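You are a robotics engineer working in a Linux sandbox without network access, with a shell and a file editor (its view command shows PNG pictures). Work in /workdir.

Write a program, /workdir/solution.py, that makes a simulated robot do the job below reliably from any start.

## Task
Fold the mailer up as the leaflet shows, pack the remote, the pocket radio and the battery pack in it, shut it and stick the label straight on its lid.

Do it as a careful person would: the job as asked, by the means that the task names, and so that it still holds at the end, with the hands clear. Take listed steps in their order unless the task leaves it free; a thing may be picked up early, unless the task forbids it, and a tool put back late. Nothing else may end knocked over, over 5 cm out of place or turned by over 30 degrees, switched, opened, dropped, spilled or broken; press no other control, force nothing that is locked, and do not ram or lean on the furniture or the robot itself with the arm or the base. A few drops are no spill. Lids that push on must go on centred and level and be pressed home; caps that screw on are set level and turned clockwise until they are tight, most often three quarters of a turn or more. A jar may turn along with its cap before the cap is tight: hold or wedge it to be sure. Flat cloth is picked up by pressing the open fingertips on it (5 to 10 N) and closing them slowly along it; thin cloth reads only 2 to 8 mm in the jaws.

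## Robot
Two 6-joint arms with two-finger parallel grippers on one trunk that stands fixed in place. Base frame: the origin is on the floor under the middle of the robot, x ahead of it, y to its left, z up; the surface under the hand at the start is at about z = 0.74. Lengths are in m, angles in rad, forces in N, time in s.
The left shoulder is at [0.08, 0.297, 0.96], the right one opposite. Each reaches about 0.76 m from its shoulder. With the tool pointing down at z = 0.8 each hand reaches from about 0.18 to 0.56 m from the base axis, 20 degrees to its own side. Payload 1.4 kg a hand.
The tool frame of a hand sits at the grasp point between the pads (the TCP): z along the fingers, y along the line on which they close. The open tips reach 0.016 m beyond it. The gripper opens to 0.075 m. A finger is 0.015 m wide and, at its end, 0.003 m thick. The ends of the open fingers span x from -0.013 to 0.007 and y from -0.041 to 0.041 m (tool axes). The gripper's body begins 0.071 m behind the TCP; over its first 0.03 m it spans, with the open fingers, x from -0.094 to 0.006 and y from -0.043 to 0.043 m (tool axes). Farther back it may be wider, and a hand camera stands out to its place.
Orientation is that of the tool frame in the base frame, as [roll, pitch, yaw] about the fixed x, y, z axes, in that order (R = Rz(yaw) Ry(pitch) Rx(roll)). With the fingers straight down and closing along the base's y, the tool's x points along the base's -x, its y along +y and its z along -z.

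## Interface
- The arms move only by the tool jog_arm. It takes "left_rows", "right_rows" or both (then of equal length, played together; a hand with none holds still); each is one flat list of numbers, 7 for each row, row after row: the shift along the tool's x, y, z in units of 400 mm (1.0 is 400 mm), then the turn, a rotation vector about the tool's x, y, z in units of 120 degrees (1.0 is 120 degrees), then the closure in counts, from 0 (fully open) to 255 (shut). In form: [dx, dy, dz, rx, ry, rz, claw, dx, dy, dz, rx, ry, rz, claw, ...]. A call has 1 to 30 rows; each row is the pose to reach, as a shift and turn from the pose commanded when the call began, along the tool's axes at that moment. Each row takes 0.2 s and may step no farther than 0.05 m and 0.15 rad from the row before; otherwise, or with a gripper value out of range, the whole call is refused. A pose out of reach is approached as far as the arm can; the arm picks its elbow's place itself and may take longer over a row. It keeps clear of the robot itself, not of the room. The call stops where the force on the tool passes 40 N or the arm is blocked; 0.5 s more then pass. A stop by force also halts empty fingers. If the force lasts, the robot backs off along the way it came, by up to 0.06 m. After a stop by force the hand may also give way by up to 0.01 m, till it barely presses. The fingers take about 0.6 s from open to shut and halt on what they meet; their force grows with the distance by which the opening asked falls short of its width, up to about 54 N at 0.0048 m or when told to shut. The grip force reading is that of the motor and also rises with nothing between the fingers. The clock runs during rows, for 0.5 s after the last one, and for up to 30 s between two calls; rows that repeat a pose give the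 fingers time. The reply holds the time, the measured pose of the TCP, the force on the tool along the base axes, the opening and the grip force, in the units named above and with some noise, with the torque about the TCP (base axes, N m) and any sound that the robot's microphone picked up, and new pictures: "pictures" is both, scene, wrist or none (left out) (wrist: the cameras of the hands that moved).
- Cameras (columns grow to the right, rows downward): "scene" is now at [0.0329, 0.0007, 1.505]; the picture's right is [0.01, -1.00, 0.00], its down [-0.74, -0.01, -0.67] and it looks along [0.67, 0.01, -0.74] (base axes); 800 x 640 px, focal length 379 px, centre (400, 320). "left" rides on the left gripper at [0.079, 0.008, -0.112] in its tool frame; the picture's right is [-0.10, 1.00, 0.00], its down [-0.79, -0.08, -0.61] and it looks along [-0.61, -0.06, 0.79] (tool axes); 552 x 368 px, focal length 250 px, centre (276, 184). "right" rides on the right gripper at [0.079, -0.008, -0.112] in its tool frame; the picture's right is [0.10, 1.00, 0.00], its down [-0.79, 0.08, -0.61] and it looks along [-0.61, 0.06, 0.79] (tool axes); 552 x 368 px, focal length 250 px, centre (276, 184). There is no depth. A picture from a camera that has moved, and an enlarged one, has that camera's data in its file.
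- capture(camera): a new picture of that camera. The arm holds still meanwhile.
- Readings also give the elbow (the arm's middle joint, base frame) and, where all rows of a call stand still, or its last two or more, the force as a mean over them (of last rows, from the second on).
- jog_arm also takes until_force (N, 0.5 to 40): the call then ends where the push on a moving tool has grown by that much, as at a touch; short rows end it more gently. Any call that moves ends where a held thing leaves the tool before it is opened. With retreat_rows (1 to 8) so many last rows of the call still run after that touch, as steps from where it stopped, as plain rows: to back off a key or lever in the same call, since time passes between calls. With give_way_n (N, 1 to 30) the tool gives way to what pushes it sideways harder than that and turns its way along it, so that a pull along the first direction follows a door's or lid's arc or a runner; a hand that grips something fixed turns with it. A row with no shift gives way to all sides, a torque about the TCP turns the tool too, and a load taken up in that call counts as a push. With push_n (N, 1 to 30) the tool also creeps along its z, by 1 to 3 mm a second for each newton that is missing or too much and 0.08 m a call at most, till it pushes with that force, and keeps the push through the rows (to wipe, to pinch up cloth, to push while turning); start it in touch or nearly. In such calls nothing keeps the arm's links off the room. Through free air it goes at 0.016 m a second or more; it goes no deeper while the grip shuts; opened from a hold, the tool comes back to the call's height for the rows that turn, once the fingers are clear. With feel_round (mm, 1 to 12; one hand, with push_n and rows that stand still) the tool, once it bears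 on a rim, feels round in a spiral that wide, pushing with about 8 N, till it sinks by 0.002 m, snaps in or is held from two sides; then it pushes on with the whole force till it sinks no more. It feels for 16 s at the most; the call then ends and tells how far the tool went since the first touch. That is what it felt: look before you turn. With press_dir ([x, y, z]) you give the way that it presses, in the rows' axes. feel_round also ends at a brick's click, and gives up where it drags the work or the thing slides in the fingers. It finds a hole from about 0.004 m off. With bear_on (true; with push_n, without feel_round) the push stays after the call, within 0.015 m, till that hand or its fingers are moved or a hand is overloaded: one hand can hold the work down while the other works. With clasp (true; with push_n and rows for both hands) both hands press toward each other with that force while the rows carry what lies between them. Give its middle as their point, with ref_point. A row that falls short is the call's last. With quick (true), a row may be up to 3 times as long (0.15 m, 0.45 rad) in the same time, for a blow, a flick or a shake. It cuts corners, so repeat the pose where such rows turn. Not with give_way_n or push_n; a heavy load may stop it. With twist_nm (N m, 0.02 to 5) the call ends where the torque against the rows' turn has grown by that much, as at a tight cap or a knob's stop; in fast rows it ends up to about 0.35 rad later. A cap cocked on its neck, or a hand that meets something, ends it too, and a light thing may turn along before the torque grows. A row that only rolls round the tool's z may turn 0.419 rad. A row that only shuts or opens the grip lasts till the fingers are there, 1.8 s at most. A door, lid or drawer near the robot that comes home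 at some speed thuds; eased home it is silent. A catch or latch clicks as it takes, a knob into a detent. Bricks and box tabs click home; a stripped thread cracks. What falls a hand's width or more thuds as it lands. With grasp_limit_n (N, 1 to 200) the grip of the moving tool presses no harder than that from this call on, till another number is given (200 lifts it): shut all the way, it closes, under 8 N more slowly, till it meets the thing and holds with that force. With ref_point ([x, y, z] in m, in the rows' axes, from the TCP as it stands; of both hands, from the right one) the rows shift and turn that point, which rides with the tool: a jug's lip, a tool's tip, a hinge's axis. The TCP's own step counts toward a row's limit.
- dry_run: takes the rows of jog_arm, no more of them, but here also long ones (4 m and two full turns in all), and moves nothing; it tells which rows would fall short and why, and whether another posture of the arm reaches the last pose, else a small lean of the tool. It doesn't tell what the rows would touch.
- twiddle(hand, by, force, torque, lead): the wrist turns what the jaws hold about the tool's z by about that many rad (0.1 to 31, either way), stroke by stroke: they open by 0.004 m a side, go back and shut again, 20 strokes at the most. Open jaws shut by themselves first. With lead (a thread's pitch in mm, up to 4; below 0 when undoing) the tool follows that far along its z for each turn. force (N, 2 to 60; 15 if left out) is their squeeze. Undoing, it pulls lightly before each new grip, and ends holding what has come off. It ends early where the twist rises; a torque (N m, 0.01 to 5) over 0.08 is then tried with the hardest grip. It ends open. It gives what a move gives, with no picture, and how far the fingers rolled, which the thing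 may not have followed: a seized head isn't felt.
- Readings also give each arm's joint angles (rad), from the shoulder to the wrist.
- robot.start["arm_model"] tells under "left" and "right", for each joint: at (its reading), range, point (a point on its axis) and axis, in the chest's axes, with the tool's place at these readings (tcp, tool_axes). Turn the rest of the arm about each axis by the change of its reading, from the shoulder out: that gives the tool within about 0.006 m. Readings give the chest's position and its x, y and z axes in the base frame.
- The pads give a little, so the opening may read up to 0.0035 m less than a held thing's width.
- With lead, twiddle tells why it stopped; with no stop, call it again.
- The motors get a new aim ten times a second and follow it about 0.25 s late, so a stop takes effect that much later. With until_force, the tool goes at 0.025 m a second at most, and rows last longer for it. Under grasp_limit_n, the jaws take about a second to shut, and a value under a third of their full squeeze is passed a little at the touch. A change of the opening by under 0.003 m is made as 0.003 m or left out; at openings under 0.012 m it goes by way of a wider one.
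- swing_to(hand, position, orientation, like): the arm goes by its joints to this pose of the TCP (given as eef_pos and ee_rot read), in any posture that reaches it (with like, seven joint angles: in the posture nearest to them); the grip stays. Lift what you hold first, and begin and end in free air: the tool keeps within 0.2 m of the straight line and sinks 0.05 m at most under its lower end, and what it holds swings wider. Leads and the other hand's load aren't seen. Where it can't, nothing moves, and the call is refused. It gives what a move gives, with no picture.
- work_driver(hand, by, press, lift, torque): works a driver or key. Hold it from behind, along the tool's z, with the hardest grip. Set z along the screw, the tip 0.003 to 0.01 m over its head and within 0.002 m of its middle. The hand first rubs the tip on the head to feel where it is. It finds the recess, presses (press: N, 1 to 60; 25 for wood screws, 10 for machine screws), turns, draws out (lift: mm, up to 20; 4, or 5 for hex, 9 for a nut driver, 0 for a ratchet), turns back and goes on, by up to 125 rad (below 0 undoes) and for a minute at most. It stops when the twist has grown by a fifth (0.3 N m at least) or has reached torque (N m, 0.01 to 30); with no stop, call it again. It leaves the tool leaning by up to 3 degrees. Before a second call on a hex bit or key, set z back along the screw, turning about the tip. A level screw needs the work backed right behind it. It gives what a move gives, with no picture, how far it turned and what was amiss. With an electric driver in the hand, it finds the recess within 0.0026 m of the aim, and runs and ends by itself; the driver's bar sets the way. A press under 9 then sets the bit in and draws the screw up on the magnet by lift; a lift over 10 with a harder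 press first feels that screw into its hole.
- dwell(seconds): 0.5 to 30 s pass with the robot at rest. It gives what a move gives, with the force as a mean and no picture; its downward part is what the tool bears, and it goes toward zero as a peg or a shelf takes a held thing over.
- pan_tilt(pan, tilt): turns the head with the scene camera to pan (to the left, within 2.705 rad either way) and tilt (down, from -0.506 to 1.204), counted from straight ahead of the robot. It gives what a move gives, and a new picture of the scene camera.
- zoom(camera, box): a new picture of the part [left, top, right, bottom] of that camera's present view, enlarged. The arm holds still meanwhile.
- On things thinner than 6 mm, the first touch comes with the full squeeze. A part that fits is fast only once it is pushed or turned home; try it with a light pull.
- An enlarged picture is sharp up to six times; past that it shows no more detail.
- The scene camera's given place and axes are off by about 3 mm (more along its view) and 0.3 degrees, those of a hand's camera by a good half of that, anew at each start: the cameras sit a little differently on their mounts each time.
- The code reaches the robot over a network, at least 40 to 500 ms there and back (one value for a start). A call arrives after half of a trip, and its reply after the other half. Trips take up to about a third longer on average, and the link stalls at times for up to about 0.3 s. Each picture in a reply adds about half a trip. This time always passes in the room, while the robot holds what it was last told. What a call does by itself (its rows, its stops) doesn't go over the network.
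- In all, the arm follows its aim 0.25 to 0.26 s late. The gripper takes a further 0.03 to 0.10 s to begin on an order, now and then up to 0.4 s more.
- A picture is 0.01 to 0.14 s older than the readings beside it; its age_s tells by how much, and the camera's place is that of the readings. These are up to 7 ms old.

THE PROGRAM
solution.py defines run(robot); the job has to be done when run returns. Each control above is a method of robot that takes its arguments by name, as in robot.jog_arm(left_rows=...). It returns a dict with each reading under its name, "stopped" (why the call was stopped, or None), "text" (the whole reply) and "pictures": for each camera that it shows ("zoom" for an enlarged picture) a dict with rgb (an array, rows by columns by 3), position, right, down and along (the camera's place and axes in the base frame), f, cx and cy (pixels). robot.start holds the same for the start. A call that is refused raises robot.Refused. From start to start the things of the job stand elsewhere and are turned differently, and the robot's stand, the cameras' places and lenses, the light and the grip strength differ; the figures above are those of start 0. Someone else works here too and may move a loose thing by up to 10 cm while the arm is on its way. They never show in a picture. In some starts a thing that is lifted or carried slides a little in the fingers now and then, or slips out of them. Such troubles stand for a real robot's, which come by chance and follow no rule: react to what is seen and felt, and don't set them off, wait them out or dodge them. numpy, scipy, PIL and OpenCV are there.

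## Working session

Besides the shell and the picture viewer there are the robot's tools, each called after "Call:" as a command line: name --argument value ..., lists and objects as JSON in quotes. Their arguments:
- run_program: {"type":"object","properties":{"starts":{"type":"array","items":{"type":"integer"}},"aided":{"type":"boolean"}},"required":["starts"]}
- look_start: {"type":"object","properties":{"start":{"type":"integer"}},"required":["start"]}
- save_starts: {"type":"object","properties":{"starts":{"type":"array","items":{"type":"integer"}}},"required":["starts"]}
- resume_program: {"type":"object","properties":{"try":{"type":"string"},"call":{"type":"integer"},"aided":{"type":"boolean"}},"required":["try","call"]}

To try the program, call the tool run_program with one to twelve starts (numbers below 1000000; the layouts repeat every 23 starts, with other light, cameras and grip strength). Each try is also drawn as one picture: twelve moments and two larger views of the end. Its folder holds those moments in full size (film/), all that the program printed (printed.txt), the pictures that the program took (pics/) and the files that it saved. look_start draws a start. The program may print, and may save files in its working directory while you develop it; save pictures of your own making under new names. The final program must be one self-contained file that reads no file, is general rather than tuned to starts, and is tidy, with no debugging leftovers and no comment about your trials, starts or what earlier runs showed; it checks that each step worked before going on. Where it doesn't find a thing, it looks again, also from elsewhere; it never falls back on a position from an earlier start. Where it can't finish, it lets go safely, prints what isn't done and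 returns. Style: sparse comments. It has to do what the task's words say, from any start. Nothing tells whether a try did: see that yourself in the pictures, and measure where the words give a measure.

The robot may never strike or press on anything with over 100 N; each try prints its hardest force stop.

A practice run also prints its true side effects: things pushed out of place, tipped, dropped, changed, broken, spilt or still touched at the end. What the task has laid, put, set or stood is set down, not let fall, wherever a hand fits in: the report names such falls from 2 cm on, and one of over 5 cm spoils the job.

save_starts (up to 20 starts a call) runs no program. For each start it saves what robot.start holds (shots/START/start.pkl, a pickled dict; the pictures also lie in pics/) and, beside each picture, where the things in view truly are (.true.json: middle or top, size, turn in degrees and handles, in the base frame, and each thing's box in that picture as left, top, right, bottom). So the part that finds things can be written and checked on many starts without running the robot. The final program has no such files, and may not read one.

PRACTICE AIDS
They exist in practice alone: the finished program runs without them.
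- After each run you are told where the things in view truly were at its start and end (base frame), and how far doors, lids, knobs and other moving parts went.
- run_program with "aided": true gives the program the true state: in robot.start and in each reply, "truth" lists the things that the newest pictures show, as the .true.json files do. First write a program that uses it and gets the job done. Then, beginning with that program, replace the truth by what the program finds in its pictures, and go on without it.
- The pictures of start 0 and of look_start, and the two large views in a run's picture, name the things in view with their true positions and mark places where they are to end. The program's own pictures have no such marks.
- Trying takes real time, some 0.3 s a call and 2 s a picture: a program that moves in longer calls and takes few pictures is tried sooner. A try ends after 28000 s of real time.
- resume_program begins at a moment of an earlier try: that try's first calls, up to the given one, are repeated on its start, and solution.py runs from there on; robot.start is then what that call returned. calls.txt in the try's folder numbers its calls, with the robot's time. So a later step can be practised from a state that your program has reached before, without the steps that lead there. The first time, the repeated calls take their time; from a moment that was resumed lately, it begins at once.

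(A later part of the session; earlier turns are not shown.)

```bash
cd /workdir; cat src/f_plan.py src/f_slide.py src/k_run.py src/x_dev.py
```

```text
# ---------------------------------------------------------------- finding room for the hands
def other(job, arm):
    return job.right if arm is job.left else job.left


def blocks(job, angles=None, skip=()):
    return FIXED + [block for name, block in job.things.items() if name not in skip] + panel_blocks(job.B, {**job.angles, **(angles or {})}, skip)


def choose(job, arm, stroke, ranges, states=None, gap=0.0, avoid=None, name='', skip=(), least=-0.03):
    """The arguments of `stroke`, out of all in `ranges`, whose poses are in reach and have most room.

    The first value of each range is the one liked best. `states` gives the panels' angles at each pose."""
    index = np.array(list(np.ndindex(*map(len, ranges))))
    options = [[r[i] for r, i in zip(ranges, row)] for row in index]
    q, miss = arm.joints_for(np.array([stroke(*o) for o in options]), arm.chain.at)
    slack = arm.slack(q).min(1)
    ok = np.flatnonzero((miss.max(1) < 0.001) & (slack > 0.03))
    if not len(ok):
        raise Trouble(f'the {arm.hand} arm cannot reach {name}')
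    balls = arm.balls(q[ok], gap)
    room = np.min([(gap_to_blocks(balls[:, k], blocks(job, state, skip)) - ROOM).min(1)
                   for k, state in enumerate(states or [None] * q.shape[1])], 0)
    if avoid is not None:
        room = np.minimum(room, [gap_to_balls(b, avoid).min() - 0.012 for b in balls])
    score = np.minimum(room, 0) * 3 + np.minimum(room, 0.012) + 0.02 * np.minimum(slack[ok], 0.3) - 0.0007 * index[ok].sum(1)
    best = score.argmax()
    explain(job, name, arm, options[ok[best]], room[best], slack[ok[best]], balls[best], states, skip, avoid)
    if room[best] < least:
        raise Trouble(f'the {arm.hand} hand has no room at {name}')
    return options[ok[best]], balls[best]


def go(job, arm, T, claw=None, **options):
    """Take a hand to a pose by a way that is clear of everything."""
    goal, miss = arm.joints_for(T, arm.chain.at)
    job.bot.note_miss(arm, miss, -1)
    claw = arm.claw if claw is None else claw
    near, beside = blocks(job), other(job, arm)
    beside = beside.balls(beside.q, beside.gap)
    gaps = [gap_for(arm.claw), gap_for(claw)]

    def clearance(balls):
        return np.minimum(gap_to_blocks(balls, near), gap_to_balls(balls, beside))
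    ends = np.array([arm.aim_q, goal])
    at_ends = [arm.balls(q, g) for q, g in zip(ends, gaps)]
    at_ends = [(b[:, :3], clearance(b)) for b in at_ends]

    def judge(vias):
        route = np.concatenate([np.broadcast_to(ends[0], (len(vias), 1, 6)), vias, np.broadcast_to(goal, (len(vias), 1, 6))], 1)
        Q = np.concatenate([np.linspace(route[:, k], route[:, k + 1], n, axis=1)[:, 1:] for k, n in enumerate((8, 17, 8))], 1)
        lack = 0
        for part, gap in [(slice(0, 16), gaps[0]), (slice(7, None), gaps[1])] if gaps[0] != gaps[1] else [(slice(None), gaps[0])]:
            balls = arm.balls(Q[:, part], gap)
            P = balls[..., :3]
            wanted = np.minimum(0.022, np.minimum(*[c - 0.002 + 0.15 * np.linalg.norm(P - p, axis=-1) for p, c in at_ends]))
            stride = np.linalg.norm(np.gradient(P, axis=1), axis=-1)
            lack = np.maximum(lack, (wanted + np.maximum(stride / 2 - 0.012, 0) - clearance(balls)).max((1, 2)))
        return lack, abs(np.diff(route, axis=1)).max(2).sum(1)
    raised = [arm.joints_for(np.array([shifted(arm.true(q), h * UP) for q in ends]), ends, 0.1)[0] for h in (0.03, 0.06, 0.1, 0.16)]
    vias = np.array([np.linspace(*ends, 6)[[1, 4]]] + raised + [[a[0], b[1]] for a in raised for b in raised])
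    dice = np.random.default_rng(0)
    for spread in (0.3, 0.2, 0.3, 0.12, 0.2, 0.08, 0.05, 0):
        lack, length = judge(vias)
        order = np.argsort(lack + 0.002 * length)
        if lack[order[0]] < 0.002 or not spread:
            break
        best = vias[order[:4]]
        vias = np.concatenate([best, np.repeat(best, 20, 0) + dice.normal(0, spread, (80, 2, 6)) * [0.6, 0.6, 0.8, 1, 1, 1]])
        vias = np.clip(vias, arm.chain.range[:, 0] + 0.05, arm.chain.range[:, 1] - 0.05)
    if lack[order[0]] > 0.003:
        print('  go', arm.hand, 'lack %.0f' % (lack[order[0]] * 1e3), 'ends', [round(c.min() * 1e3) for _, c in at_ends])
    if lack[order[0]] > 0.02:
        raise Trouble(f'the {arm.hand} hand found no clear way')
    a, b = vias[order[0]]
    reply = job.bot.glide({arm: [(a, arm.claw), ((a + b) / 2, claw), (b, claw), (goal, claw)]}, **options)
    if apart(arm.now, T)[0] > 0.025:
        raise Trouble(f'the {arm.hand} hand did not arrive')
    return reply


def go_laden(job, arm, T, load, **options):
    """The same with a thing in the fingers, given as balls in the tool frame."""
    arm.load = load
    try:
        return go(job, arm, T, **options)
    finally:
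        arm.load = load[:0]


def go_both(job, goals):
    """Take the hands to their (pose, claw), the one first whose goal is free."""
    def room(arm):
        T, claw = goals[arm]
        beside = other(job, arm)
        return gap_to_balls(arm.balls(arm.joints_for(T, arm.chain.at)[0], gap_for(claw)), beside.balls(beside.q, beside.gap)).min()
    order = sorted(goals, key=room, reverse=True)
    if room(order[0]) < 0.01:
        go(job, other(job, order[0]), rest_pose(other(job, order[0])))
    for arm in order:
        go(job, arm, *goals[arm])


# ---------------------------------------------------------------- laying the blank straight
def station(job, y):
    """The mailer's pose square before the robot."""
    return flat_pose(max(0.39, job.low[0] + 0.145), y, -np.pi / 2)


def outline_gap(B, obstacles, points=FLAT[0][::4]):
    """For points on the blank's outline, the gap to the nearest obstacle."""
    P = apply(B, points) + 0.004 * UP
    return gap_to_blocks(np.c_[P, np.zeros(len(P))], obstacles)


def work_place(job):
    """Where the blank is folded: as far left as the feeder asks."""
    return next((B for B in (station(job, y) for y in np.arange(0.0, 0.2, 0.01)) if outline_gap(B, [job.things['feeder']]).min() > 0.045), station(job, 0.2))


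def slide_route(job, goal):
    """Poses of the blank from here to the goal that keep clear of what must stay in place."""
    obstacles = FIXED[1:] + [job.things[n] for n in ('feeder', 'leaflet', 'wall')]
    turn = wrap(yaw_of(goal) - yaw_of(job.B))
    n = int(max(abs(turn) / rad(8), apart(job.B, goal)[0] / 0.03)) + 2
    straight, yaws = np.linspace(job.B[:2, 3], goal[:2, 3], n + 1), yaw_of(job.B) + np.linspace(0, turn, n + 1)

    def poses(x):
        return [flat_pose(*p, yaw) for p, yaw in zip(straight + np.pad(x.reshape(-1, 2), ((1, 1), (0, 0))), yaws)]

    def misfit(x):
        lack = [np.linalg.norm(np.maximum(0.025 - outline_gap(B, obstacles), 0)) for B in poses(x)[1:-1]]
        return np.r_[lack, 0.5 * np.diff(np.pad(x.reshape(-1, 2), ((1, 1), (0, 0))), axis=0).ravel()]
    return poses(least_squares(misfit, np.zeros(2 * n - 2), max_nfev=15).x)


def pointing(arm, tip):
    """A pose that points down at the tip, leaning as the arm's reach asks."""
    azimuth, reach = azimuth_from(arm, tip), np.linalg.norm((tip - arm.chain.point[0])[:2])
    tilt = max(0.0, 250 * (reach - 0.43))
    return tool_at(tip, heading(azimuth, tilt), heading(azimuth, tilt - 90))


def inner_points():
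    grid = np.stack(np.meshgrid(np.arange(-0.22, 0.23, 0.02), np.arange(-0.1, 0.3, 0.02)), -1).reshape(-1, 2)
    grid = grid[np.any([inside(p[3], grid) for p in PANELS.values()], 0)]
    grid = np.c_[grid, np.zeros(len(grid))]
    return grid[np.linalg.norm(grid[:, None] - FLAT[0], axis=2).min(1) > 0.024]


def slide_grips(job, route):
    """Two points of the blank by which the hands can take it farthest along the route, and how far."""
    grid = inner_points()
    P = np.array([apply(B, grid) for B in route])
    free = gap_to_blocks(np.concatenate([P + 0.07 * UP, np.full(P.shape[:2] + (1,), 0.075)], 2), [job.things['feeder']]) > 0
    reach = [np.linalg.norm((P - a.chain.point[0])[..., :2], axis=2) for a in job.bot.arms]
    good = [free & (r < 0.52) & (P[..., 0] > max(0.29, job.low[0] + 0.025)) & (a.side * P[..., 1] > -0.06) for a, r in zip(job.bot.arms, reach)]
    steps = np.cumprod(good[0][:, :, None] & good[1][:, None] & (P[:, :, None, 1] - P[:, None, :, 1] > 0.17), 0).sum(0)
    span = np.minimum(np.linalg.norm(grid[:, None] - grid, axis=2), 0.34)
    i, j = np.unravel_index(np.argmax(steps + 10 * span - 10 * (reach[0].max(0)[:, None] + reach[1].max(0)).clip(0.86)), steps.shape)
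    if steps[i, j] < 2:
        raise Trouble('the hands cannot slide the mailer')
    return dict(zip(job.bot.arms, grid[[i, j]] + CARD * UP)), route[:steps[i, j]]


def slide_blank(job, goal):
    """Both hands press lightly on the blank and take it to the goal, stroke by stroke."""
    bot = job.bot

    def press(arm, tip, force, along=vec(0, 0, 0)):
        return arm.pressing(pointing(arm, tip), force * (0.5 * along - UP))
    for _ in range(12):
        distance, turn = apart(job.B, goal)
        if distance < 0.012 and turn < rad(3.5):
            return
        grips, route = slide_grips(job, slide_route(job, goal)[:7])
        print('slide', {a.hand: g for a, g in grips.items()}, len(route), route[-1][:2, 3], np.degrees(yaw_of(route[-1])))
        ways = {a: np.array([apply(B, g) for B in route]) for a, g in grips.items()}
        # The card creeps under the fingertips, so they go a little farther than it is to.
        ways = {a: np.vstack([P, P[-1] + (P[-1] - P[-2]) * min(1, 0.006 / (np.linalg.norm(P[-1] - P[-2]) + 1e-6))]) for a, P in ways.items()}
        go_both(job, {a: (pointing(a, P[0] + 0.025 * UP), SHUT) for a, P in ways.items()})
        bot.move({a: [press(a, P[0] + 0.005 * UP, 0), press(a, P[0], 6)] for a, P in ways.items()}, speed=0.08)
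        for a in ways: say(job, a, 'down')
        bot.move({a: [press(a, p, 6, d / (np.linalg.norm(d) + 0.001)) for p, d in zip(P, np.diff(P, axis=0, prepend=[2 * P[0] - P[1]]))]
                  for a, P in ways.items()}, speed=0.08)
        for a in ways: say(job, a, f'slid lag {(ways[a][-1] - a.tip) * 1e3}')
        bot.move({a: [press(a, a.tip, 1), pointing(a, a.tip + 0.03 * UP)] for a in ways})
        job.B = blend(job.B, route[-1], 0.9)
        job.look()
    raise Trouble('the mailer could not be laid straight')


# ---------------------------------------------------------------- the job
def first_that_suits(job, places, suits):
    """The first of these places for the mailer that passes the test, or else the last."""
    B = job.B
    try:
        for job.B in places:
            if suits(job):
                break
        return job.B
    finally:
        job.B = B


def passes_feeder(job):
    """Whether the right hand has room to get at the side and the back ear."""
    arm = job.right
    under = [side_pose(job, arm, (260, 0, 16), 58, 0, *place) for place in ((-15, 12), (-25, 20), (-35, 28))]
    balls = arm.balls(arm.joints_for(np.array(under + [job.tool((130, 108, 21), 190, 42, 135)]), arm.chain.at)[0], 0)
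    room = (gap_to_blocks(balls, [job.things['feeder']]) - np.maximum(ROOM, 0)).min(1)
    return room[:3].max() > 0.012 and room[3] > 0.004


def label_fits(job):
    try:
        return bool(label_grip(job, job.places['label']))
    except Trouble:
        return False


def turn_for_label(job):
    places = [job.home @ pose(rot([0, 0, rad(a)])) for a in (0, 15, 30, -15, 42, -30, 0)]
    carry(job, job.left, first_that_suits(job, places, label_fits))


def make_room(job):
    """Choose where to work, move away what lies there, and slide the blank there."""
    job.work = work_place(job)
    job.aside = first_that_suits(job, [station(job, y) for y in np.arange(job.work[1, 3], 0.24, 0.02)], passes_feeder)
    job.home = station(job, max(0.05, job.work[1, 3] - 0.05))
    blank = np.vstack([FLAT[0][::3], inner_points()[::2]])
    left_hand = np.array([(-185, 210, 0), (-220, 212, 0), (-260, 215, 0), (-270, -20, 0), (-295, -20, 0)]) / 1000
    box = blank[(abs(blank[:, 0]) < 0.17) & (abs(blank[:, 1]) < 0.1)]
    route = slide_route(job, job.work)
    busy = [balls_at(B, blank, min(0.022, 0.008 * k)) for k, B in enumerate(route)]
    busy += [balls_at(job.work, left_hand, vec(28, 38, 48, 32, 32) / 1000), balls_at(job.aside, box, 0.025), balls_at(job.home, box, 0.025)]
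    print('places', job.work[:2, 3], job.aside[:2, 3], job.home[:2, 3])
    clear_away(job, np.vstack(busy))
    slide_blank(job, job.work)


def steps(job):
    """What is to be done, the hand that holds the box meanwhile, the action, and the least angles that it must leave."""
    left, right = job.bot.arms

    def ears(arm, letter):
        return [('fold an ear in', other(job, arm), (fold_ear, arm, kind), {kind + letter: 62}) for kind in ('fear', 'bear')]
    return [
        ('find the things', None, (Job.get_ready,), {}),
        ('lay the mailer straight', None, (make_room,), {}),
        ('crease the front wall', None, (crease_front,), {'front': 17}),
        ('crease the back wall', None, (raise_back,), {'back': 30}),
        ('raise the front wall', None, (raise_front, left), {'front': 62}),
        ('raise the back wall', None, (overfold_back,), {'back': 80}),
        ('lean the lid back', right, (lean_back, left, 'back', 66, 1), {}),
        *ears(left, 'L'),
        ('raise the left side', right, (crease_side, left), {'outerL': 35, 'topL': 25}),
        ('make room on the right', left, (lambda job: carry(job, left, job.aside),), {}),
        *ears(right, 'R'),
        ('raise the right side', left, (crease_side, right), {'outerR': 35, 'topR': 25}),
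        ('bring the box back', left, (lambda job: carry(job, left, job.home),), {}),
        ('stand the back wall up', left, (stand_up, right, 'back', 101, 82, 0), {}),
        ('lock the right side', left, (latch_side, right), {'outerR': 85}),
        ('lock the left side', right, (latch_side, left), {'outerL': 85}),
        ('open the lid wide', right, (lean_back, left, 'lid', -50, 4), {}),
        *[('pack the ' + name, None, (pack, name), {}) for name in PACKING],
        ('stand the lid up', right, (stand_up, left, 'lid', 22, 0, 2), {'lid': -8}),
        ('fold the left wing', right, (fold_wing, left), {'wingL': 78}),
        ('fold the tuck flap', left, (fold_flap, right), {}),
        ('fold the right wing', left, (fold_wing, right), {'wingR': 78}),
        ('turn the box for the label', left, (turn_for_label,), {}),
        ('shut the lid', None, (shut_lid, right), {'lid': 86}),
        ('stick the label on', None, (stick_label,), {})]


def withdraw(job):
    """Let go, draw the hands back along their fingers and park them."""
    job.holder = None
    for arm in job.bot.arms:
        if apart(arm.now, rest_pose(arm))[0] > 0.05:
            job.bot.move({arm: arm.now})
            job.bot.grip({arm: claw_for(arm.gap + 0.016)}, grasp_limit_n=200)
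            job.bot.move({arm: arm.true(arm.joints_for(shifted(arm.now, -0.06 * arm.now[:3, 2]), arm.q)[0])}, speed=0.08)
    job.free_view()


def insist(job, what, holder, action, least):
    """Do a step until a look shows that it has worked."""
    lack, lost = np.inf, False
    for _ in range(4):
        try:
            if lost:
                withdraw(job)
                if job.B is not None and action[0] is not Job.get_ready:
                    job.look(**{n: job.angles[n] for n in least})
            lost = True
            hold_with(job, holder)
            action[0](job, *action[1:])
            lack, lost = max([a - job.angles[n] for n, a in least.items()], default=0), False
            if lack <= 0:
                return
            print(f'{what}: {lack:.0f} degrees short')
        except (Trouble, job.bot.robot.Refused) as trouble:
            print(f'{what}: {trouble}')
    if lost or lack > 8:
        raise Trouble(what)


def run(robot):
    job = Job(robot)
    todo = steps(job)
    try:
        while todo:
            insist(job, *todo[0])
            del todo[0]
    except Trouble:
        print('Not done: ' + ', '.join(step[0] for step in todo))
    try:
        withdraw(job)
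    except (Trouble, robot.Refused) as trouble:
        print(f'The hands are not parked: {trouble}')


import pickle as _pickle, base64 as _b64, zlib as _zlib, time as _time, traceback as _tb
from PIL import Image as _Image
np.set_printoptions(precision=4, suppress=True, linewidth=200)
def save(name, obj):
    _pickle.dump(obj, open(name + '.pkl', 'wb'))
def savepic(name, pic):
    _Image.fromarray(pic['rgb'] if isinstance(pic, dict) else pic).save(name + '.png')
def _plain(o):
    return {k: v for k, v in o.__dict__.items() if k not in ('robot', 'bot', 'left', 'right', 'arms', 'chain', 'reply', 'head', 'holder', 'rgb', 'tints')}
def _state(job):
    bot = job.bot
    return dict(job=_plain(job), holder=job.holder and job.holder.hand, bot=_plain(bot), arms=[_plain(a) for a in bot.arms], chains=[a.chain.__dict__ for a in bot.arms],
                head=_plain(bot.head), calls=bot.calls)
def checkpoint(job, name):
    save(f'ck_{name}', _state(job))
    print('CHECKPOINT', name, 'call', job.bot.calls, 'clock', _log[-1]['clock'] if _log else 0, 'real %.0f' % (_time.time() - _t0), flush=True)
def restore(robot, d=None):
    d = d or _pickle.loads(_zlib.decompress(_b64.b64decode(STATE)))
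    def make(cls, dd):
        o = cls.__new__(cls); o.__dict__.update(dd); return o
    job = make(Job, d['job']); bot = job.bot = make(Robot, d['bot']); bot.robot = robot
    bot.arms = tuple(make(Arm, a) for a in d['arms']); bot.left, bot.right = job.left, job.right = bot.arms
    for a, c in zip(bot.arms, d['chains']): a.chain = make(Chain, c)
    bot.head = make(View, d['head']); bot.reply = robot and robot.start
    job.holder = d.get('holder') and getattr(job, d['holder'])
    return job
NAMES = {'front wall': 'front', 'back wall': 'back', 'lid': 'lid', 'tuck flap': 'flap'}
for _s, _S in (('left', 'L'), ('right', 'R')):
    for _a, _b in (('front ear', 'fear'), ('back ear', 'bear'), ('lid wing', 'wing'), ('outer wall', 'outer'), ('wall top', 'top'), ('inner wall', 'inner')): NAMES[_s + ' ' + _a] = _b + _S
def truth(reply):
    return {t['name'].replace('mailer ', '').replace('pocket ', ''): t for t in reply.get('truth') or []}
def angles_of(reply):
    return {NAMES[n]: t['now'] for n, t in truth(reply).items() if n in NAMES and 'now' in t}
_t0, _log, _shots, _said = _time.time(), [], [], {}
_call = Robot.call
def _logged(self, name, **args):
    r = _call(self, name, **args)
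    if 'left_eef_pos' in r:
        _log.append(dict(n=self.calls, name=name, clock=r.get('clock'), truth=r.get('truth'), stopped=r['stopped'], text=r['text'][-200:],
                         **{a.hand: dict(q=a.q, order=a.order, aim_q=a.aim_q, F=a.force, gap=a.gap, grip=r[a.hand + '_gripper_force']) for a in self.arms}))
    return r
Robot.call = _logged
def news(reply):
    """the true angles that changed since they were last printed"""
    out = {n: round(a) for n, a in angles_of(reply).items() if abs(a - _said.get(n, 0)) > 2.5}
    _said.update(out)
    return ' '.join(f'{n}={a}' for n, a in out.items())
def _box(reply):
    m = truth(reply).get('mailer')
    return '(%.0f %.0f %.0f%s)' % (m['centre'][0] * 1e3, m['centre'][1] * 1e3, m['yaw'], ' t%d' % m['tilt'] if m['tilt'] else '') if m else ''
def _f(v):
    return '[' + ' '.join('%.0f' % x for x in v) + ']'
def say(job, a, tag, point=(0, 0, TIP)):
    r = job.bot.reply; at = lambda T: _f(apply(inv(job.B) @ T, point) * 1e3)
    print(job.bot.calls, tag, a.hand[0], at(a.now), 'aim', at(a.aim), 'F', _f(a.force @ job.B[:3, :3]), _box(r), news(r))
def _shot(im, name):
    out = np.zeros((288, 360, 3), np.uint8); h = round(360 * im.shape[0] / im.shape[1])
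    out[:h] = cv2.resize(im, (360, h), interpolation=cv2.INTER_AREA)[:288]
    cv2.putText(out, name, (4, 18), 0, 0.55, (255, 255, 0), 2)
    _shots.append(out)
    k = (len(_shots) - 1) // 16
    S = _shots[16 * k:]; S = S + [0 * out] * (-len(S) % 4)
    cv2.imwrite(f'sheet{k}.jpg', np.vstack([np.hstack(S[i:i + 4]) for i in range(0, len(S), 4)])[..., ::-1])
def _keep(job, view, **more):
    cv2.imwrite(f'v{job.bot.calls}.png', view.rgb[..., ::-1])
    save(f'v{job.bot.calls}', dict(view=_plain(view), truth=job.bot.reply.get('truth'), state=_state(job), **more))
def audit(job, view, prior, spread, x, expected, share, clear, attempt):
    r = job.bot.reply; m = truth(r).get('mailer'); true = angles_of(r); est = dict(zip(FOLDS, np.degrees(x[3:])))
    err = _f([(x[0] - m['centre'][0]) * 1e3, (x[1] - m['centre'][1]) * 1e3, wrap(np.degrees(x[2]) - m['yaw'], 360)]) if m else ''
    bad = ' '.join(f'{n}:{est[n]:.0f}/{true.get(n, np.nan):.0f}' for n in FOLDS if n in expected or abs(est[n] - true.get(n, est[n])) > 6)
    print(job.bot.calls, f'LOOK{len(_shots)} try {attempt} share {share:.2f}', '' if clear else 'unclear', 'at', _f([x[0] * 1e3, x[1] * 1e3, np.degrees(x[2])]), 'moved', _f((x - prior)[:3] * [1e3, 1e3, 57.3]), 'err', err, bad, '|', news(r))
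    im = view.rgb.copy()
    for T, plate in zip(panel_frames(flat_pose(*x[:3]), est).values(), PLATES):
        cv2.polylines(im, [view.project(apply(T, plate[1::2])).round().astype(np.int32)], True, (0, 255, 0), 1)
    _shot(im, f'{len(_shots)} @{job.bot.calls} ' + ' '.join(expected)); _keep(job, view, prior=prior, spread=spread, x=x, expected=expected)
def audit_thing(job, view, name, F, slid=None):
    t = truth(job.bot.reply).get(name); im = view.rgb.copy()
    if F is not None:
        cv2.polylines(im, [view.project(apply(F, block_corners(SIZES[name])[:4])).round().astype(np.int32)], True, (0, 255, 0), 1)
    print(job.bot.calls, f'THING{len(_shots)}', name, None if F is None else _f([*F[:2, 3] * 1e3, np.degrees(yaw_of(F))]), 'true', t and (_f([*np.array(t['centre']) * 1e3, t['yaw'], t['tilt']])), '' if slid is None else 'slid %.0f' % (slid * 1e3))
    _shot(im, f'{len(_shots)} @{job.bot.calls} {name}'); _keep(job, view, name=name, F=F)
def peek(job, name, p=(0, 50, 60), s=0.2):
    v = job.bot.overview(apply(job.B, [vec(*p) / 1000 + s * vec(a, b, 0) for a in (-1, 1) for b in (-1, 1)]), 0.0)
    _shot(v.rgb, f'{len(_shots)} @{job.bot.calls} {name}'); _keep(job, v)
    print(job.bot.calls, f'PEEK{len(_shots) - 1}', name, _box(job.bot.reply), news(job.bot.reply))
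def lab(job, tag, F=None):
    peek(job, tag, (20, 0, 75) if F is None else apply(inv(job.B), F[:3, 3]) * 1000, 0.11); t = truth(job.bot.reply).get('label', {})
    print('   label', [t.get(k) for k in ('centre', 'yaw', 'tilt', 'foot_top_z')], job.right.gap)
def explain(job, name, arm, option, room, slack, balls, states, skip, avoid):
    names = ['table', 'stand'] + [n for n in job.things if n not in skip] + [n for n in PANELS if n not in skip for _ in range(1 + n.startswith('wing'))]
    worst = []
    for k, state in enumerate(states or [None] * len(balls)):
        for n, b in zip(names, blocks(job, state, skip)):
            g = gap_to_blocks(balls[k], [b]) - ROOM; worst.append((g.min(), n, k, g.argmin()))
    if avoid is not None:
        g = gap_to_balls(balls, avoid) - 0.012; k, i = np.unravel_index(g.argmin(), g.shape); worst.append((g.min(), 'arm', k, i))
    seen = {}
    for g, n, k, i in sorted(worst):
        if g < 0.002 and n not in seen: seen[n] = '%s:%.0f@%d/%s' % (n, g * 1e3, k, 'arm%d' % i if i < 10 else 'body%d' % (i - 10) if i < 10 + len(BODY_BALLS) else 'fin%d' % ((i - 10 - len(BODY_BALLS)) % len(FINGER_BALLS)))
    print('  choose', name, arm.hand[0], [round(float(o), 3) for o in option], 'room %.0f slack %.2f' % (room * 1e3, slack), *list(seen.values())[:4])
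def dev_run(robot, first=0, last=99, job=None):
    job = job or (restore(robot) if first else Job(robot))
    try:
        for k, step in list(enumerate(steps(job)))[first:last]:
            print(f'== STEP {k} {step[0]}')
            insist(job, *step)
            checkpoint(job, k + 1)
        if last >= len(steps(job)): withdraw(job); print('ALL DONE')
    except Trouble as t:
        print('GAVE UP', t, [f'{f.name}:{f.lineno}' for f in _tb.extract_tb(t.__traceback__)][1:])
    except Exception:
        print('CRASH', _tb.format_exc()[-900:])
    finally:
        save('log', _log)
    return job
```

```bash
cd /workdir; cat src/h_shut.py src/i_pack.py src/j_label.py
```

```text
# ---------------------------------------------------------------- the lid
def twist(job, arm, panel, point, directions, most):
    """Take a panel by its faces and turn it about its crease, as far as the wrist allows."""
    bot, holder = job.bot, other(job, arm)
    first, lid = job.angles.get(panel, 0), job.angles.get('lid', 0)

    def held(angle, direction, flip, back=0):
        return by_faces(job, panel, {panel: angle, 'lid': np.interp(angle, (first, first + 40), (lid, 0))}, point, direction, flip, back)
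    arc = np.linspace(first, 0.88 * most - 10, 4)
    option, _ = choose(job, arm, lambda *o: [held(first, *o, 0.045)] + [held(a, *o) for a in arc], (directions, (1, -1)),
                       [{panel: a} for a in (first, *arc)], 0.003, holder.balls(holder.q, 0), 'a fold of the lid', [panel])
    angles = np.arange(most, first, -2)
    q = arm.joints_for(np.array([held(a, *option) for a in angles]), arm.chain.at, -0.3)[0]
    last = angles[np.argmax((arm.slack(q) > 0.06) & (gap_to_balls(arm.balls(q, 0), holder.balls(holder.q, 0)).min(1) > 0.004))]
    go(job, arm, held(first, *option, 0.045), claw_for(0.05))
    bot.move({arm: held(first, *option)})
    bot.grip({arm: SHUT}, grasp_limit_n=200)
    say(job, arm, f'{panel} held {arm.gap}')
    bot.move({arm: [held(a, *option) for a in np.linspace(first, last, 10)[1:]]}, speed=0.12)
    say(job, arm, f'{panel} {last}')
    bot.wait(4)
    job.angles.update({panel: 0.57 * last, 'lid': 0})
    bot.move({arm: [held(a, *option) for a in np.linspace(last, 0.58 * last, 5)[1:]]})
    bot.grip({arm: claw_for(0.025)})
    bot.move({arm: held(0.58 * last, *option, 0.05)})


def pinch_wing(job, arm):
    """With one finger behind the lid, the hand pushes its wing over and squeezes it, so that it stays turned in."""
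    bot, holder = job.bot, other(job, arm)
    wing = 'wing' + side_of(job, arm)[1]

    def pinch(angle, tilt, roll, out=0, gap=None):
        gap = gap or (40 * sin(angle) + 8) / 1000
        return inward(job, arm, (92 + 40 * cos(angle) + out, 70 - 500 * gap, 140), 180, tilt, roll), claw_for(gap)
    first = job.angles[wing] - 8
    option, _ = choose(job, arm, lambda *o: [pinch(first, *o, 22)[0], pinch(160, *o)[0]], ((55, 62, 48, 40), (0, 180)), [{}, {}], 0.03, holder.balls(holder.q, 0),
                       'a wing', [wing])
    go(job, arm, *pinch(first, *option, 22))
    for part in ((first, 75, 90), (110, 130), (145, 160)):
        bot.move({arm: [pinch(a, *option) for a in part]}, speed=0.08, rest=2)
        say(job, arm, f'pinch {part[-1]} {arm.gap}')
    bot.wait(5)
    bot.move({arm: [pinch(145, *option, 0, 0.04), pinch(125, *option, 0, 0.075)]}, speed=0.05, rest=2)
    bot.move({arm: pinch(65, *option, 22, 0.075)}, speed=0.12)
    job.look(**{wing: 90})


def fold_wing(job, arm):
    s, letter = side_of(job, arm)
    if job.angles['wing' + letter] < 50:
        twist(job, arm, 'wing' + letter, (s * 120, 203), [-90 - s * tilt for tilt in (70, 62, 55)], 130)
    pinch_wing(job, arm)


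def fold_flap(job, arm):
    twist(job, arm, 'flap', (30, 282), (-135, -120, -150), 100)


def astride(job, arm, lid, flap, lean, side, roll, gap=None, r=38):
    """One fingertip on the tuck flap and the other on the lid; with a gap given, only the one on the lid touches."""
    y, z = job.on('flap', 0, 253.3 + r, -1, lid=lid, flap=flap)[1:]
    across, normal = vec(cos(lean), sin(lean)), vec(cos(lid), sin(lid))
    if gap is None:
        gap = min(75, (vec(64 - y, 66.7 - z) @ normal + 2) / (across @ normal))
        y, z = vec(y, z) + gap / 2 * across
    else:
        y, z = job.on('lid', 0, 222, -1, lid=lid)[1:] - gap / 2 * across
    T = inward(job, arm, (0, y, z), 180, side, roll)
    return hinge(apply(T, [0, 0, TIP]), job.way(1, 0, 0), rad(lean)) @ T, claw_for(gap / 1000)


def shut_lid(job, arm):
    """The fingers straddle lid and flap, fold the flap under, lead it in behind the front wall and press the lid home."""
    bot = job.bot
    steps = [(0, job.angles['flap'] - 14, 0), (0, 60, 0), (0, 78, 0), (2, 96, 0), (6, 112, 0), (14, 122, 3), (26, 122, 8), (38, 122, 14),
             (48, 122, 20), (56, 122, 26), (62, 122, 31), (68, 120, 36)]
    option, _ = choose(job, arm, lambda *o: [astride(job, arm, *p, *o)[0] for p in steps[::2]], ((30, 20, 40, 10), (0, 180)),
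                       [{'lid': p[0], 'flap': p[1]} for p in steps[::2]], 0.045, None, 'the lid', ['lid', 'flap'])
    go(job, arm, *astride(job, arm, *steps[0], *option))
    trim = np.zeros(3)
    for lid, flap, lean in steps[1:]:
        T, claw = astride(job, arm, lid, flap, lean, *option)
        along, across = np.interp(flap, (50, 85), (2, 4)), 5 * min(1, lid / 20)
        force = job.way(0, along * sin(lid) - across * cos(lid), -along * cos(lid) - across * sin(lid))
        bot.move({arm: (shifted(arm.pressing(T, force), trim), claw)}, speed=0.08)
        trim = np.clip(trim + 0.6 * (apply(T, [0, 0, TIP]) - arm.tip), -0.015, 0.015)
        say(job, arm, f'tuck {lid} {flap} {arm.gap} want {(apply(inv(job.B) @ T, [0, 0, TIP]) * 1e3).round(0)}')
    peek(job, 'in', (0, -20, 60), 0.13)
    for lid, lean, gap, force in ((72, 30, 60, 4), (80, 25, 72, 5), (88, 20, 72, 6), (91, 20, 72, 10)):
        T, claw = astride(job, arm, lid, 90, lean, *option, gap)
        bot.move({arm: (arm.pressing(T, -force * UP), claw)}, speed=0.05)
        say(job, arm, f'shut {lid} {arm.gap}')
    bot.wait(5)
    say(job, arm, 'waited')
    bot.move({arm: [T, shifted(T, 0.06 * UP)]}, speed=0.08)
    job.look(lid=90, flap=90)


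# ---------------------------------------------------------------- the things to pack
# Where each thing goes in the box (mm), and how far the hand leans toward the front to keep off the walls.
PACKING = {'remote': (0, 37, 17), 'radio': (28, -19, -9), 'battery pack': (-52, -21, -6)}


def thing_grip(F, pitch, flip, at, above=0.0):
    """The pose that holds a thing lying at F by its long sides."""
    along = vec(sin(pitch), 0, -cos(pitch))
    T = tool_at(vec(at, 0, 0.003 + 0.0065 * abs(sin(pitch))), along, flip * np.cross(along, vec(0, 1, 0)))
    return shifted(F @ T, above * UP)


def plan_shift(job, name, goal):
    """How to take a thing so that it can be set down at the goal: the turn of its frame in the grasp, and the grip."""
    size, F = SIZES[name], job.places[name]

    def turn(quarters, lean, skew):
        return pose(p=size[1] / 2 * abs(sin(lean)) * UP / 2) @ pose(rot([0, 0, rad(90 * quarters + skew)]) @ rot([rad(lean), 0, 0]))

    def stroke(quarters, lean, skew, *grip):
        return [thing_grip(G, *grip, h) for G, h in ((F @ turn(quarters, lean, skew), 0.06), (F @ turn(quarters, lean, skew), 0), (goal, 0.1), (goal, 0))]
    quarters = (0, 1, 2, 3) if size[0] < 0.06 else (0, 2)
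    for leans, skews, ats, least in (((0,), (0,), (0,), -0.012), ((0, 10, -10), (0, 14, -14), (0, -0.2 * size[0], 0.2 * size[0]), -0.018)):
        try:
            option, _ = choose(job, job.left, stroke, (quarters, leans, skews, (0, 12, -12, 24, -24, 34, -34, 43, -43), (1, -1), ats),
                               gap=size[1] + 0.008, name='the ' + name, skip=[name], least=least)
            return turn(*option[:3]), option[3:]
        except Trouble:
            pass
    return None, None


def draw_near(job, name):
    """A fingertip behind one end of a thing draws that end toward the shoulder."""
    arm, size, F = job.left, SIZES[name], job.places[name]
    away = np.sign(F[:3, 1] @ (F[:3, 3] - arm.chain.point[0]))

    def stroke(end, tilt, roll):
        tip = apply(F, [end * (size[0] / 2 - 0.016), away * (size[1] / 2 + 0.008 + size[2] * sin(tilt) / cos(tilt)), 0.006])
        azimuth = azimuth_from(arm, tip)
        T = tool_at(tip, heading(azimuth, tilt), heading(azimuth, tilt - 90)) @ pose(rot([0, 0, rad(roll)]))
        return [shifted(T, up * UP - back * heading(azimuth, 90)) for back, up in ((0, 0.035), (0, 0), (0.075, 0), (0.065, 0.04))]
    option, _ = choose(job, arm, stroke, ((1, -1, 0), (30, 15, 38, 46, 54), (0, 90, -90)), name='the ' + name, skip=[name])
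    way = stroke(*option)
    go(job, arm, way[0], SHUT)
    job.bot.move({arm: way[1:]}, speed=0.08)


def holds(arm, name):
    return abs(arm.gap + 0.001 - SIZES[name][1]) < 0.007


def take(job, name, goal):
    """Pick a thing up; gives its grip, or None if it has to be looked for again."""
    bot, arm, size = job.bot, job.left, SIZES[name]
    turn, grip = plan_shift(job, name, goal)
    if grip is None:
        draw_near(job, name)
        return None
    F = job.places[name]
    view = bot.hand_view(arm, go(job, arm, thing_grip(F @ turn, *grip, 0.06), claw_for(min(0.075, size[1] + 0.026)), pictures='wrist'))
    seen = job.spot(view, name, F[:3, 3])
    audit_thing(job, view, name, seen)
    if seen is not None:
        spin = wrap(yaw_of(seen) - yaw_of(F), np.pi / 2 if size[0] < 0.06 else np.pi)
        if np.linalg.norm(seen[:3, 3] - F[:3, 3]) > 0.015 or abs(spin) > rad(12):
            return None
        F = flat_pose(*seen[:2, 3], yaw_of(F) + spin / 2)
    bot.move({arm: [thing_grip(F @ turn, *grip, h) for h in (0.025, 0.001)]}, speed=0.1)
    bot.settle({arm: thing_grip(F @ turn, *grip)}, 0.002, 1)
    bot.grip({arm: SHUT}, grasp_limit_n=35)
    say(job, arm, f'gripped {name} {arm.gap}')
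    if not holds(arm, name):
        bot.grip({arm: OPEN})
    bot.move({arm: thing_grip(F @ turn, *grip, 0.035)}, speed=0.1)
    return grip if holds(arm, name) else None


def set_down(job, name, goal, grip, height):
    """Carry the held thing over the goal, see how it sits in the fingers, and set it down."""
    bot, arm, size = job.bot, job.left, SIZES[name]
    in_hand, radius = inv(thing_grip(np.eye(4), *grip)), size[2] / 2 + 0.002
    load = balls_at(in_hand, [(x * (size[0] / 2 - radius), y * (size[1] / 2 - radius), size[2] / 2) for x in (-1, -0.5, 0, 0.5, 1) for y in (-1, 1)], radius)
    del job.things[name]
    view = bot.hand_view(arm, go_laden(job, arm, thing_grip(goal, *grip, height), load, pictures='wrist'))
    if holds(arm, name):
        mask = robot_mask(view, [arm], 3)
        view.T = flat_pose(0.4, 0, 0) @ inv(arm.now @ in_hand) @ view.T
        seen = find_thing(view, mask, name, (0.28, -0.1), (0.52, 0.1))
        slid = 0 if seen is None else np.clip(seen[0, 3] - 0.4, -0.04, 0.04)
        audit_thing(job, view, name, seen, slid)
        grip = (*grip[:2], grip[2] - slid)
        bot.move({arm: [thing_grip(goal, *grip, h) for h in (height - 0.01, 0.02)]}, speed=0.1)
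        bot.settle({arm: thing_grip(goal, *grip, 0.018)}, 0.002, 1)
        bot.move({arm: shifted(arm.aim, -0.02 * UP)}, speed=0.04, rest=1)
        say(job, arm, f'set {name} {arm.gap}')
    bot.move({arm: (shifted(arm.now, 0.001 * UP), claw_for(size[1] + 0.008))}, rest=3)
    bot.move({arm: [shifted(arm.aim, h * UP) for h in (0.025, height)]}, speed=0.1)


def parking_places(job, name, busy):
    """Free places on the table, the handiest first."""
    size, F, shoulder = SIZES[name], job.places[name], job.left.chain.point[0]
    outline = np.array([(x, y, 0) for x in np.linspace(-0.5, 0.5, 5) for y in (-0.5, 0.5)]) * size
    others, found = [block for n, block in job.things.items() if n != name], []
    for x in np.arange(0.3, 0.58, 0.02):
        for y in np.arange(0.1, job.high[1], 0.02):
            for yaw in rad([0, 45, 90, 135]):
                P = apply(flat_pose(x, y, yaw), outline)
                balls = np.c_[P + 0.005 * UP, np.zeros(len(P))]
                room = min((P[:, :2] - job.low).min() - 0.025, (job.high - P[:, :2]).min() - 0.025, gap_to_blocks(balls, others).min() - 0.035, gap_to_balls(balls, busy).min() - 0.008)
                reach = np.hypot(x - shoulder[0], y - shoulder[1])
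                found.append((-300 * min(room, 0) + 4 * max(reach - 0.42, 0) + np.hypot(x - F[0, 3], y - F[1, 3]) + 0.03 * abs(wrap(yaw - yaw_of(F), np.pi)), x, y, yaw))
    return [flat_pose(*f[1:]) for f in sorted(found)[:12]]


def in_the_way(job, name, busy):
    return gap_to_blocks(busy, [job.things[name]]).min() < 0


def clear_away(job, busy):
    """Move the things out of the space that `busy` fills with balls."""
    for name in sorted(PACKING, key=lambda n: -job.places[n][1, 3]):
        for attempt in range(7):
            if not in_the_way(job, name, busy):
                break
            goal = parking_places(job, name, busy)[attempt // 2]
            grip = take(job, name, goal)
            if grip:
                set_down(job, name, goal, grip, 0.045)
                job.note(name, goal)
            job.free_view()
            job.search(name)
        else:
            raise Trouble(f'the {name} could not be moved out of the way')


def packed(job, name):
    return (abs(apply(inv(job.B), job.places[name][:3, 3])[:2]) < (0.09, 0.06)).all()


def seek_in_box(job, name):
    view = job.bot.overview(corners(job.B, job.angles))
    mask = robot_mask(view, job.bot.arms)
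    fill_hull(mask, view, apply(panel_frames(job.B, job.angles)['front'], PLATES[1]), 1)
    F = find_thing(view, mask, name, job.B[:2, 3] - 0.12, job.B[:2, 3] + 0.12, z=TABLE + CARD)
    audit_thing(job, view, name, F)
    return F is not None and job.note(name, F) is not None


def pack(job, name):
    x, y, lean = PACKING[name]
    hold_with(job, None)
    for _ in range(6):
        job.search(name)
        if packed(job, name):
            return
        goal = job.B @ pose(rot([rad(lean), 0, 0]), (x / 1000, y / 1000, CARD + SIZES[name][1] / 2 * abs(sin(lean))))
        grip = take(job, name, goal)
        if grip:
            set_down(job, name, goal, grip, 0.095)
        job.free_view()
        job.look()
        if grip and seek_in_box(job, name) and packed(job, name):
            return
    raise Trouble(f'the {name} is not in the mailer')


# ---------------------------------------------------------------- the label
LABEL = vec(0.076, 0.114)
NIP = 0.012
LID_TOP = 0.0675


def tab_pose(F, turn, flip, pitch, back=0):
    """The pose that holds the free end of a label lying at F, bent up by `pitch`; the fingers lie at `turn` to its length."""
    along = vec(-sin(turn), cos(turn), 0)
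    tip = pose(rot([-rad(pitch), 0, 0]), (0.024 * np.clip(turn / 60, -1, 1), NIP - LABEL[1] / 2, 0))
    return F @ tip @ tool_at(-back * along, along, flip * np.cross(UP, along))


def scoop(job, F, grip, pitch):
    """Rows that bring the lower finger under the label's free end, lift that end and shut on it."""
    below = NIP * sin(pitch) / cos(pitch) + 0.005
    gap = (below + 0.008) / cos(pitch)
    return [(shifted(by_finger(job, tab_pose(F, *grip, pitch, back), g, (0, 0, -1)), z * UP), claw_for(g))
            for back, z, g in ((0.045, -below, gap), (0, -below, gap), (0, 0.002, gap), (0, 0.002, 0))]


def label_goal(job):
    return job.B @ pose(p=(0.02, 0.003, LID_TOP))


def lowered(job, grip, pitch, slope, above=0):
    """The held label's far end is over its place while the label slopes down to it."""
    free = LABEL[1] - NIP
    return tab_pose(label_goal(job) @ pose(p=(0, free * (1 - cos(slope)), free * sin(slope) + above)), *grip, pitch)


def label_grip(job, F):
    def stroke(turn, flip, taking, laying):
        return ([T for T, _ in scoop(job, F, (turn, flip), taking)[:2]] + [lowered(job, (turn, flip), laying, s, 0.01) for s in (laying + 12, 2)]
                + [shifted(lowered(job, (turn, flip), laying, 2, 0.01), job.way(0, -0.038, 0))])
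    (turn, flip, taking, laying), _ = choose(job, job.right, stroke, ((0, 15, -15, 30, -30, 45), (-1, 1), (40, 30, 50, 58), (25, 32, 40, 48, 56)),
                                             [{'lid': 90, 'flap': 90}] * 5, 0.02, name='the label', skip=['lid', 'flap'], least=-0.008)
    return (turn, flip), taking, laying


def take_label(job, F, grip, pitch):
    bot, arm = job.bot, job.right
    rows = scoop(job, F, grip, pitch)
    view = bot.hand_view(arm, go(job, arm, *rows[0], pictures='wrist'))
    seen = job.spot(view, 'label', F[:3, 3])
    audit_thing(job, view, 'label', seen)
    if seen is not None and np.linalg.norm(seen[:3, 3] - F[:3, 3]) > 0.02:
        raise Trouble('the label has moved')
    bot.move({arm: rows[1]}, speed=0.06)
    bot.settle({arm: rows[1][0]})
    bot.move({arm: rows[2]}, speed=0.03)
    bot.move({arm: rows[3]}, speed=0.015, rest=3, grasp_limit_n=200)
    lab(job, 'shut', F)
    free = LABEL[1] - NIP
    bot.move({arm: [tab_pose(F @ pose(p=(0, free * (1 - cos(a)), free * sin(a) + h)), *grip, pitch) for a, h in ((15, 0), (30, 0), (pitch + 10, 0), (pitch + 10, 0.03))]}, speed=0.06)
    lab(job, 'peeled', F)


def lay_label(job, grip, pitch):
    bot, left, right = job.bot, job.left, job.right
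    hanging = pitch + 14
    label = balls_at(inv(tab_pose(np.eye(4), *grip, 0)), [(x, y, 0) for x in (-0.025, 0.025) for y in (-0.015, 0.015, 0.045)], 0.016)
    go_laden(job, right, lowered(job, grip, pitch, hanging, 0.04), label)
    bot.move({right: lowered(job, grip, pitch, hanging, 0.012)}, speed=0.1)
    lab(job, 'hover')
    bot.move({right: [lowered(job, grip, pitch, slope) for slope in (hanging, 0.6 * hanging, 10, 2)]}, speed=0.04)
    hold_down(job, left, (-20,), (25, 35), (180, 165, 195), right.balls(right.q, 0.02), [{}], z=LID_TOP * 1000, force=10)
    bot.move({right: (by_finger(job, lowered(job, grip, pitch, 3), 0.014, (0, 0, -1)), claw_for(0.014))}, speed=0.03, rest=3)
    bot.move({right: [shifted(right.aim, job.way(0, -out, 0.1 * out)) for out in (0.008, 0.038)]}, speed=0.04)
    lab(job, 'out')
    let_go(job, left)


def press_label(job):
    """Dab the label down, along its middle and then along its edges."""
    arm = job.right

    def tip(y, z, force=0):
        return arm.pressing(inward(job, arm, (20, y, LID_TOP * 1000 + z), 90, 12, 0), -force * UP)
    job.free_view()
    for gap, ys in ((0, range(13, -53, -13)), (0, (26, 39, 52)), (0.052, range(52, -53, -26))):
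        go(job, arm, tip(ys[0], 15), claw_for(gap))
        job.bot.move({arm: [row for y in ys for row in (tip(y, 8), tip(y, 0), tip(y, 0, 7), tip(y, 0, 7.1), tip(y, 0), tip(y, 10))]}, speed=0.1)
        lab(job, 'dabbed')
    job.free_view()


def stick_label(job):
    hold_with(job, None)
    F = job.search('label')
    grip, taking, laying = label_grip(job, F)
    take_label(job, F, grip, taking)
    lay_label(job, grip, laying)
    press_label(job)
    job.look()
    view = job.bot.overview(corners(job.B, job.angles), 0.3)
    seen = job.spot(view, 'label', job.B[:3, 3], TABLE + LID_TOP)
    audit_thing(job, view, 'label', seen)
    if seen is None or apart(seen, label_goal(job))[0] > 0.04:
        raise Trouble('the label is not on the lid')
```

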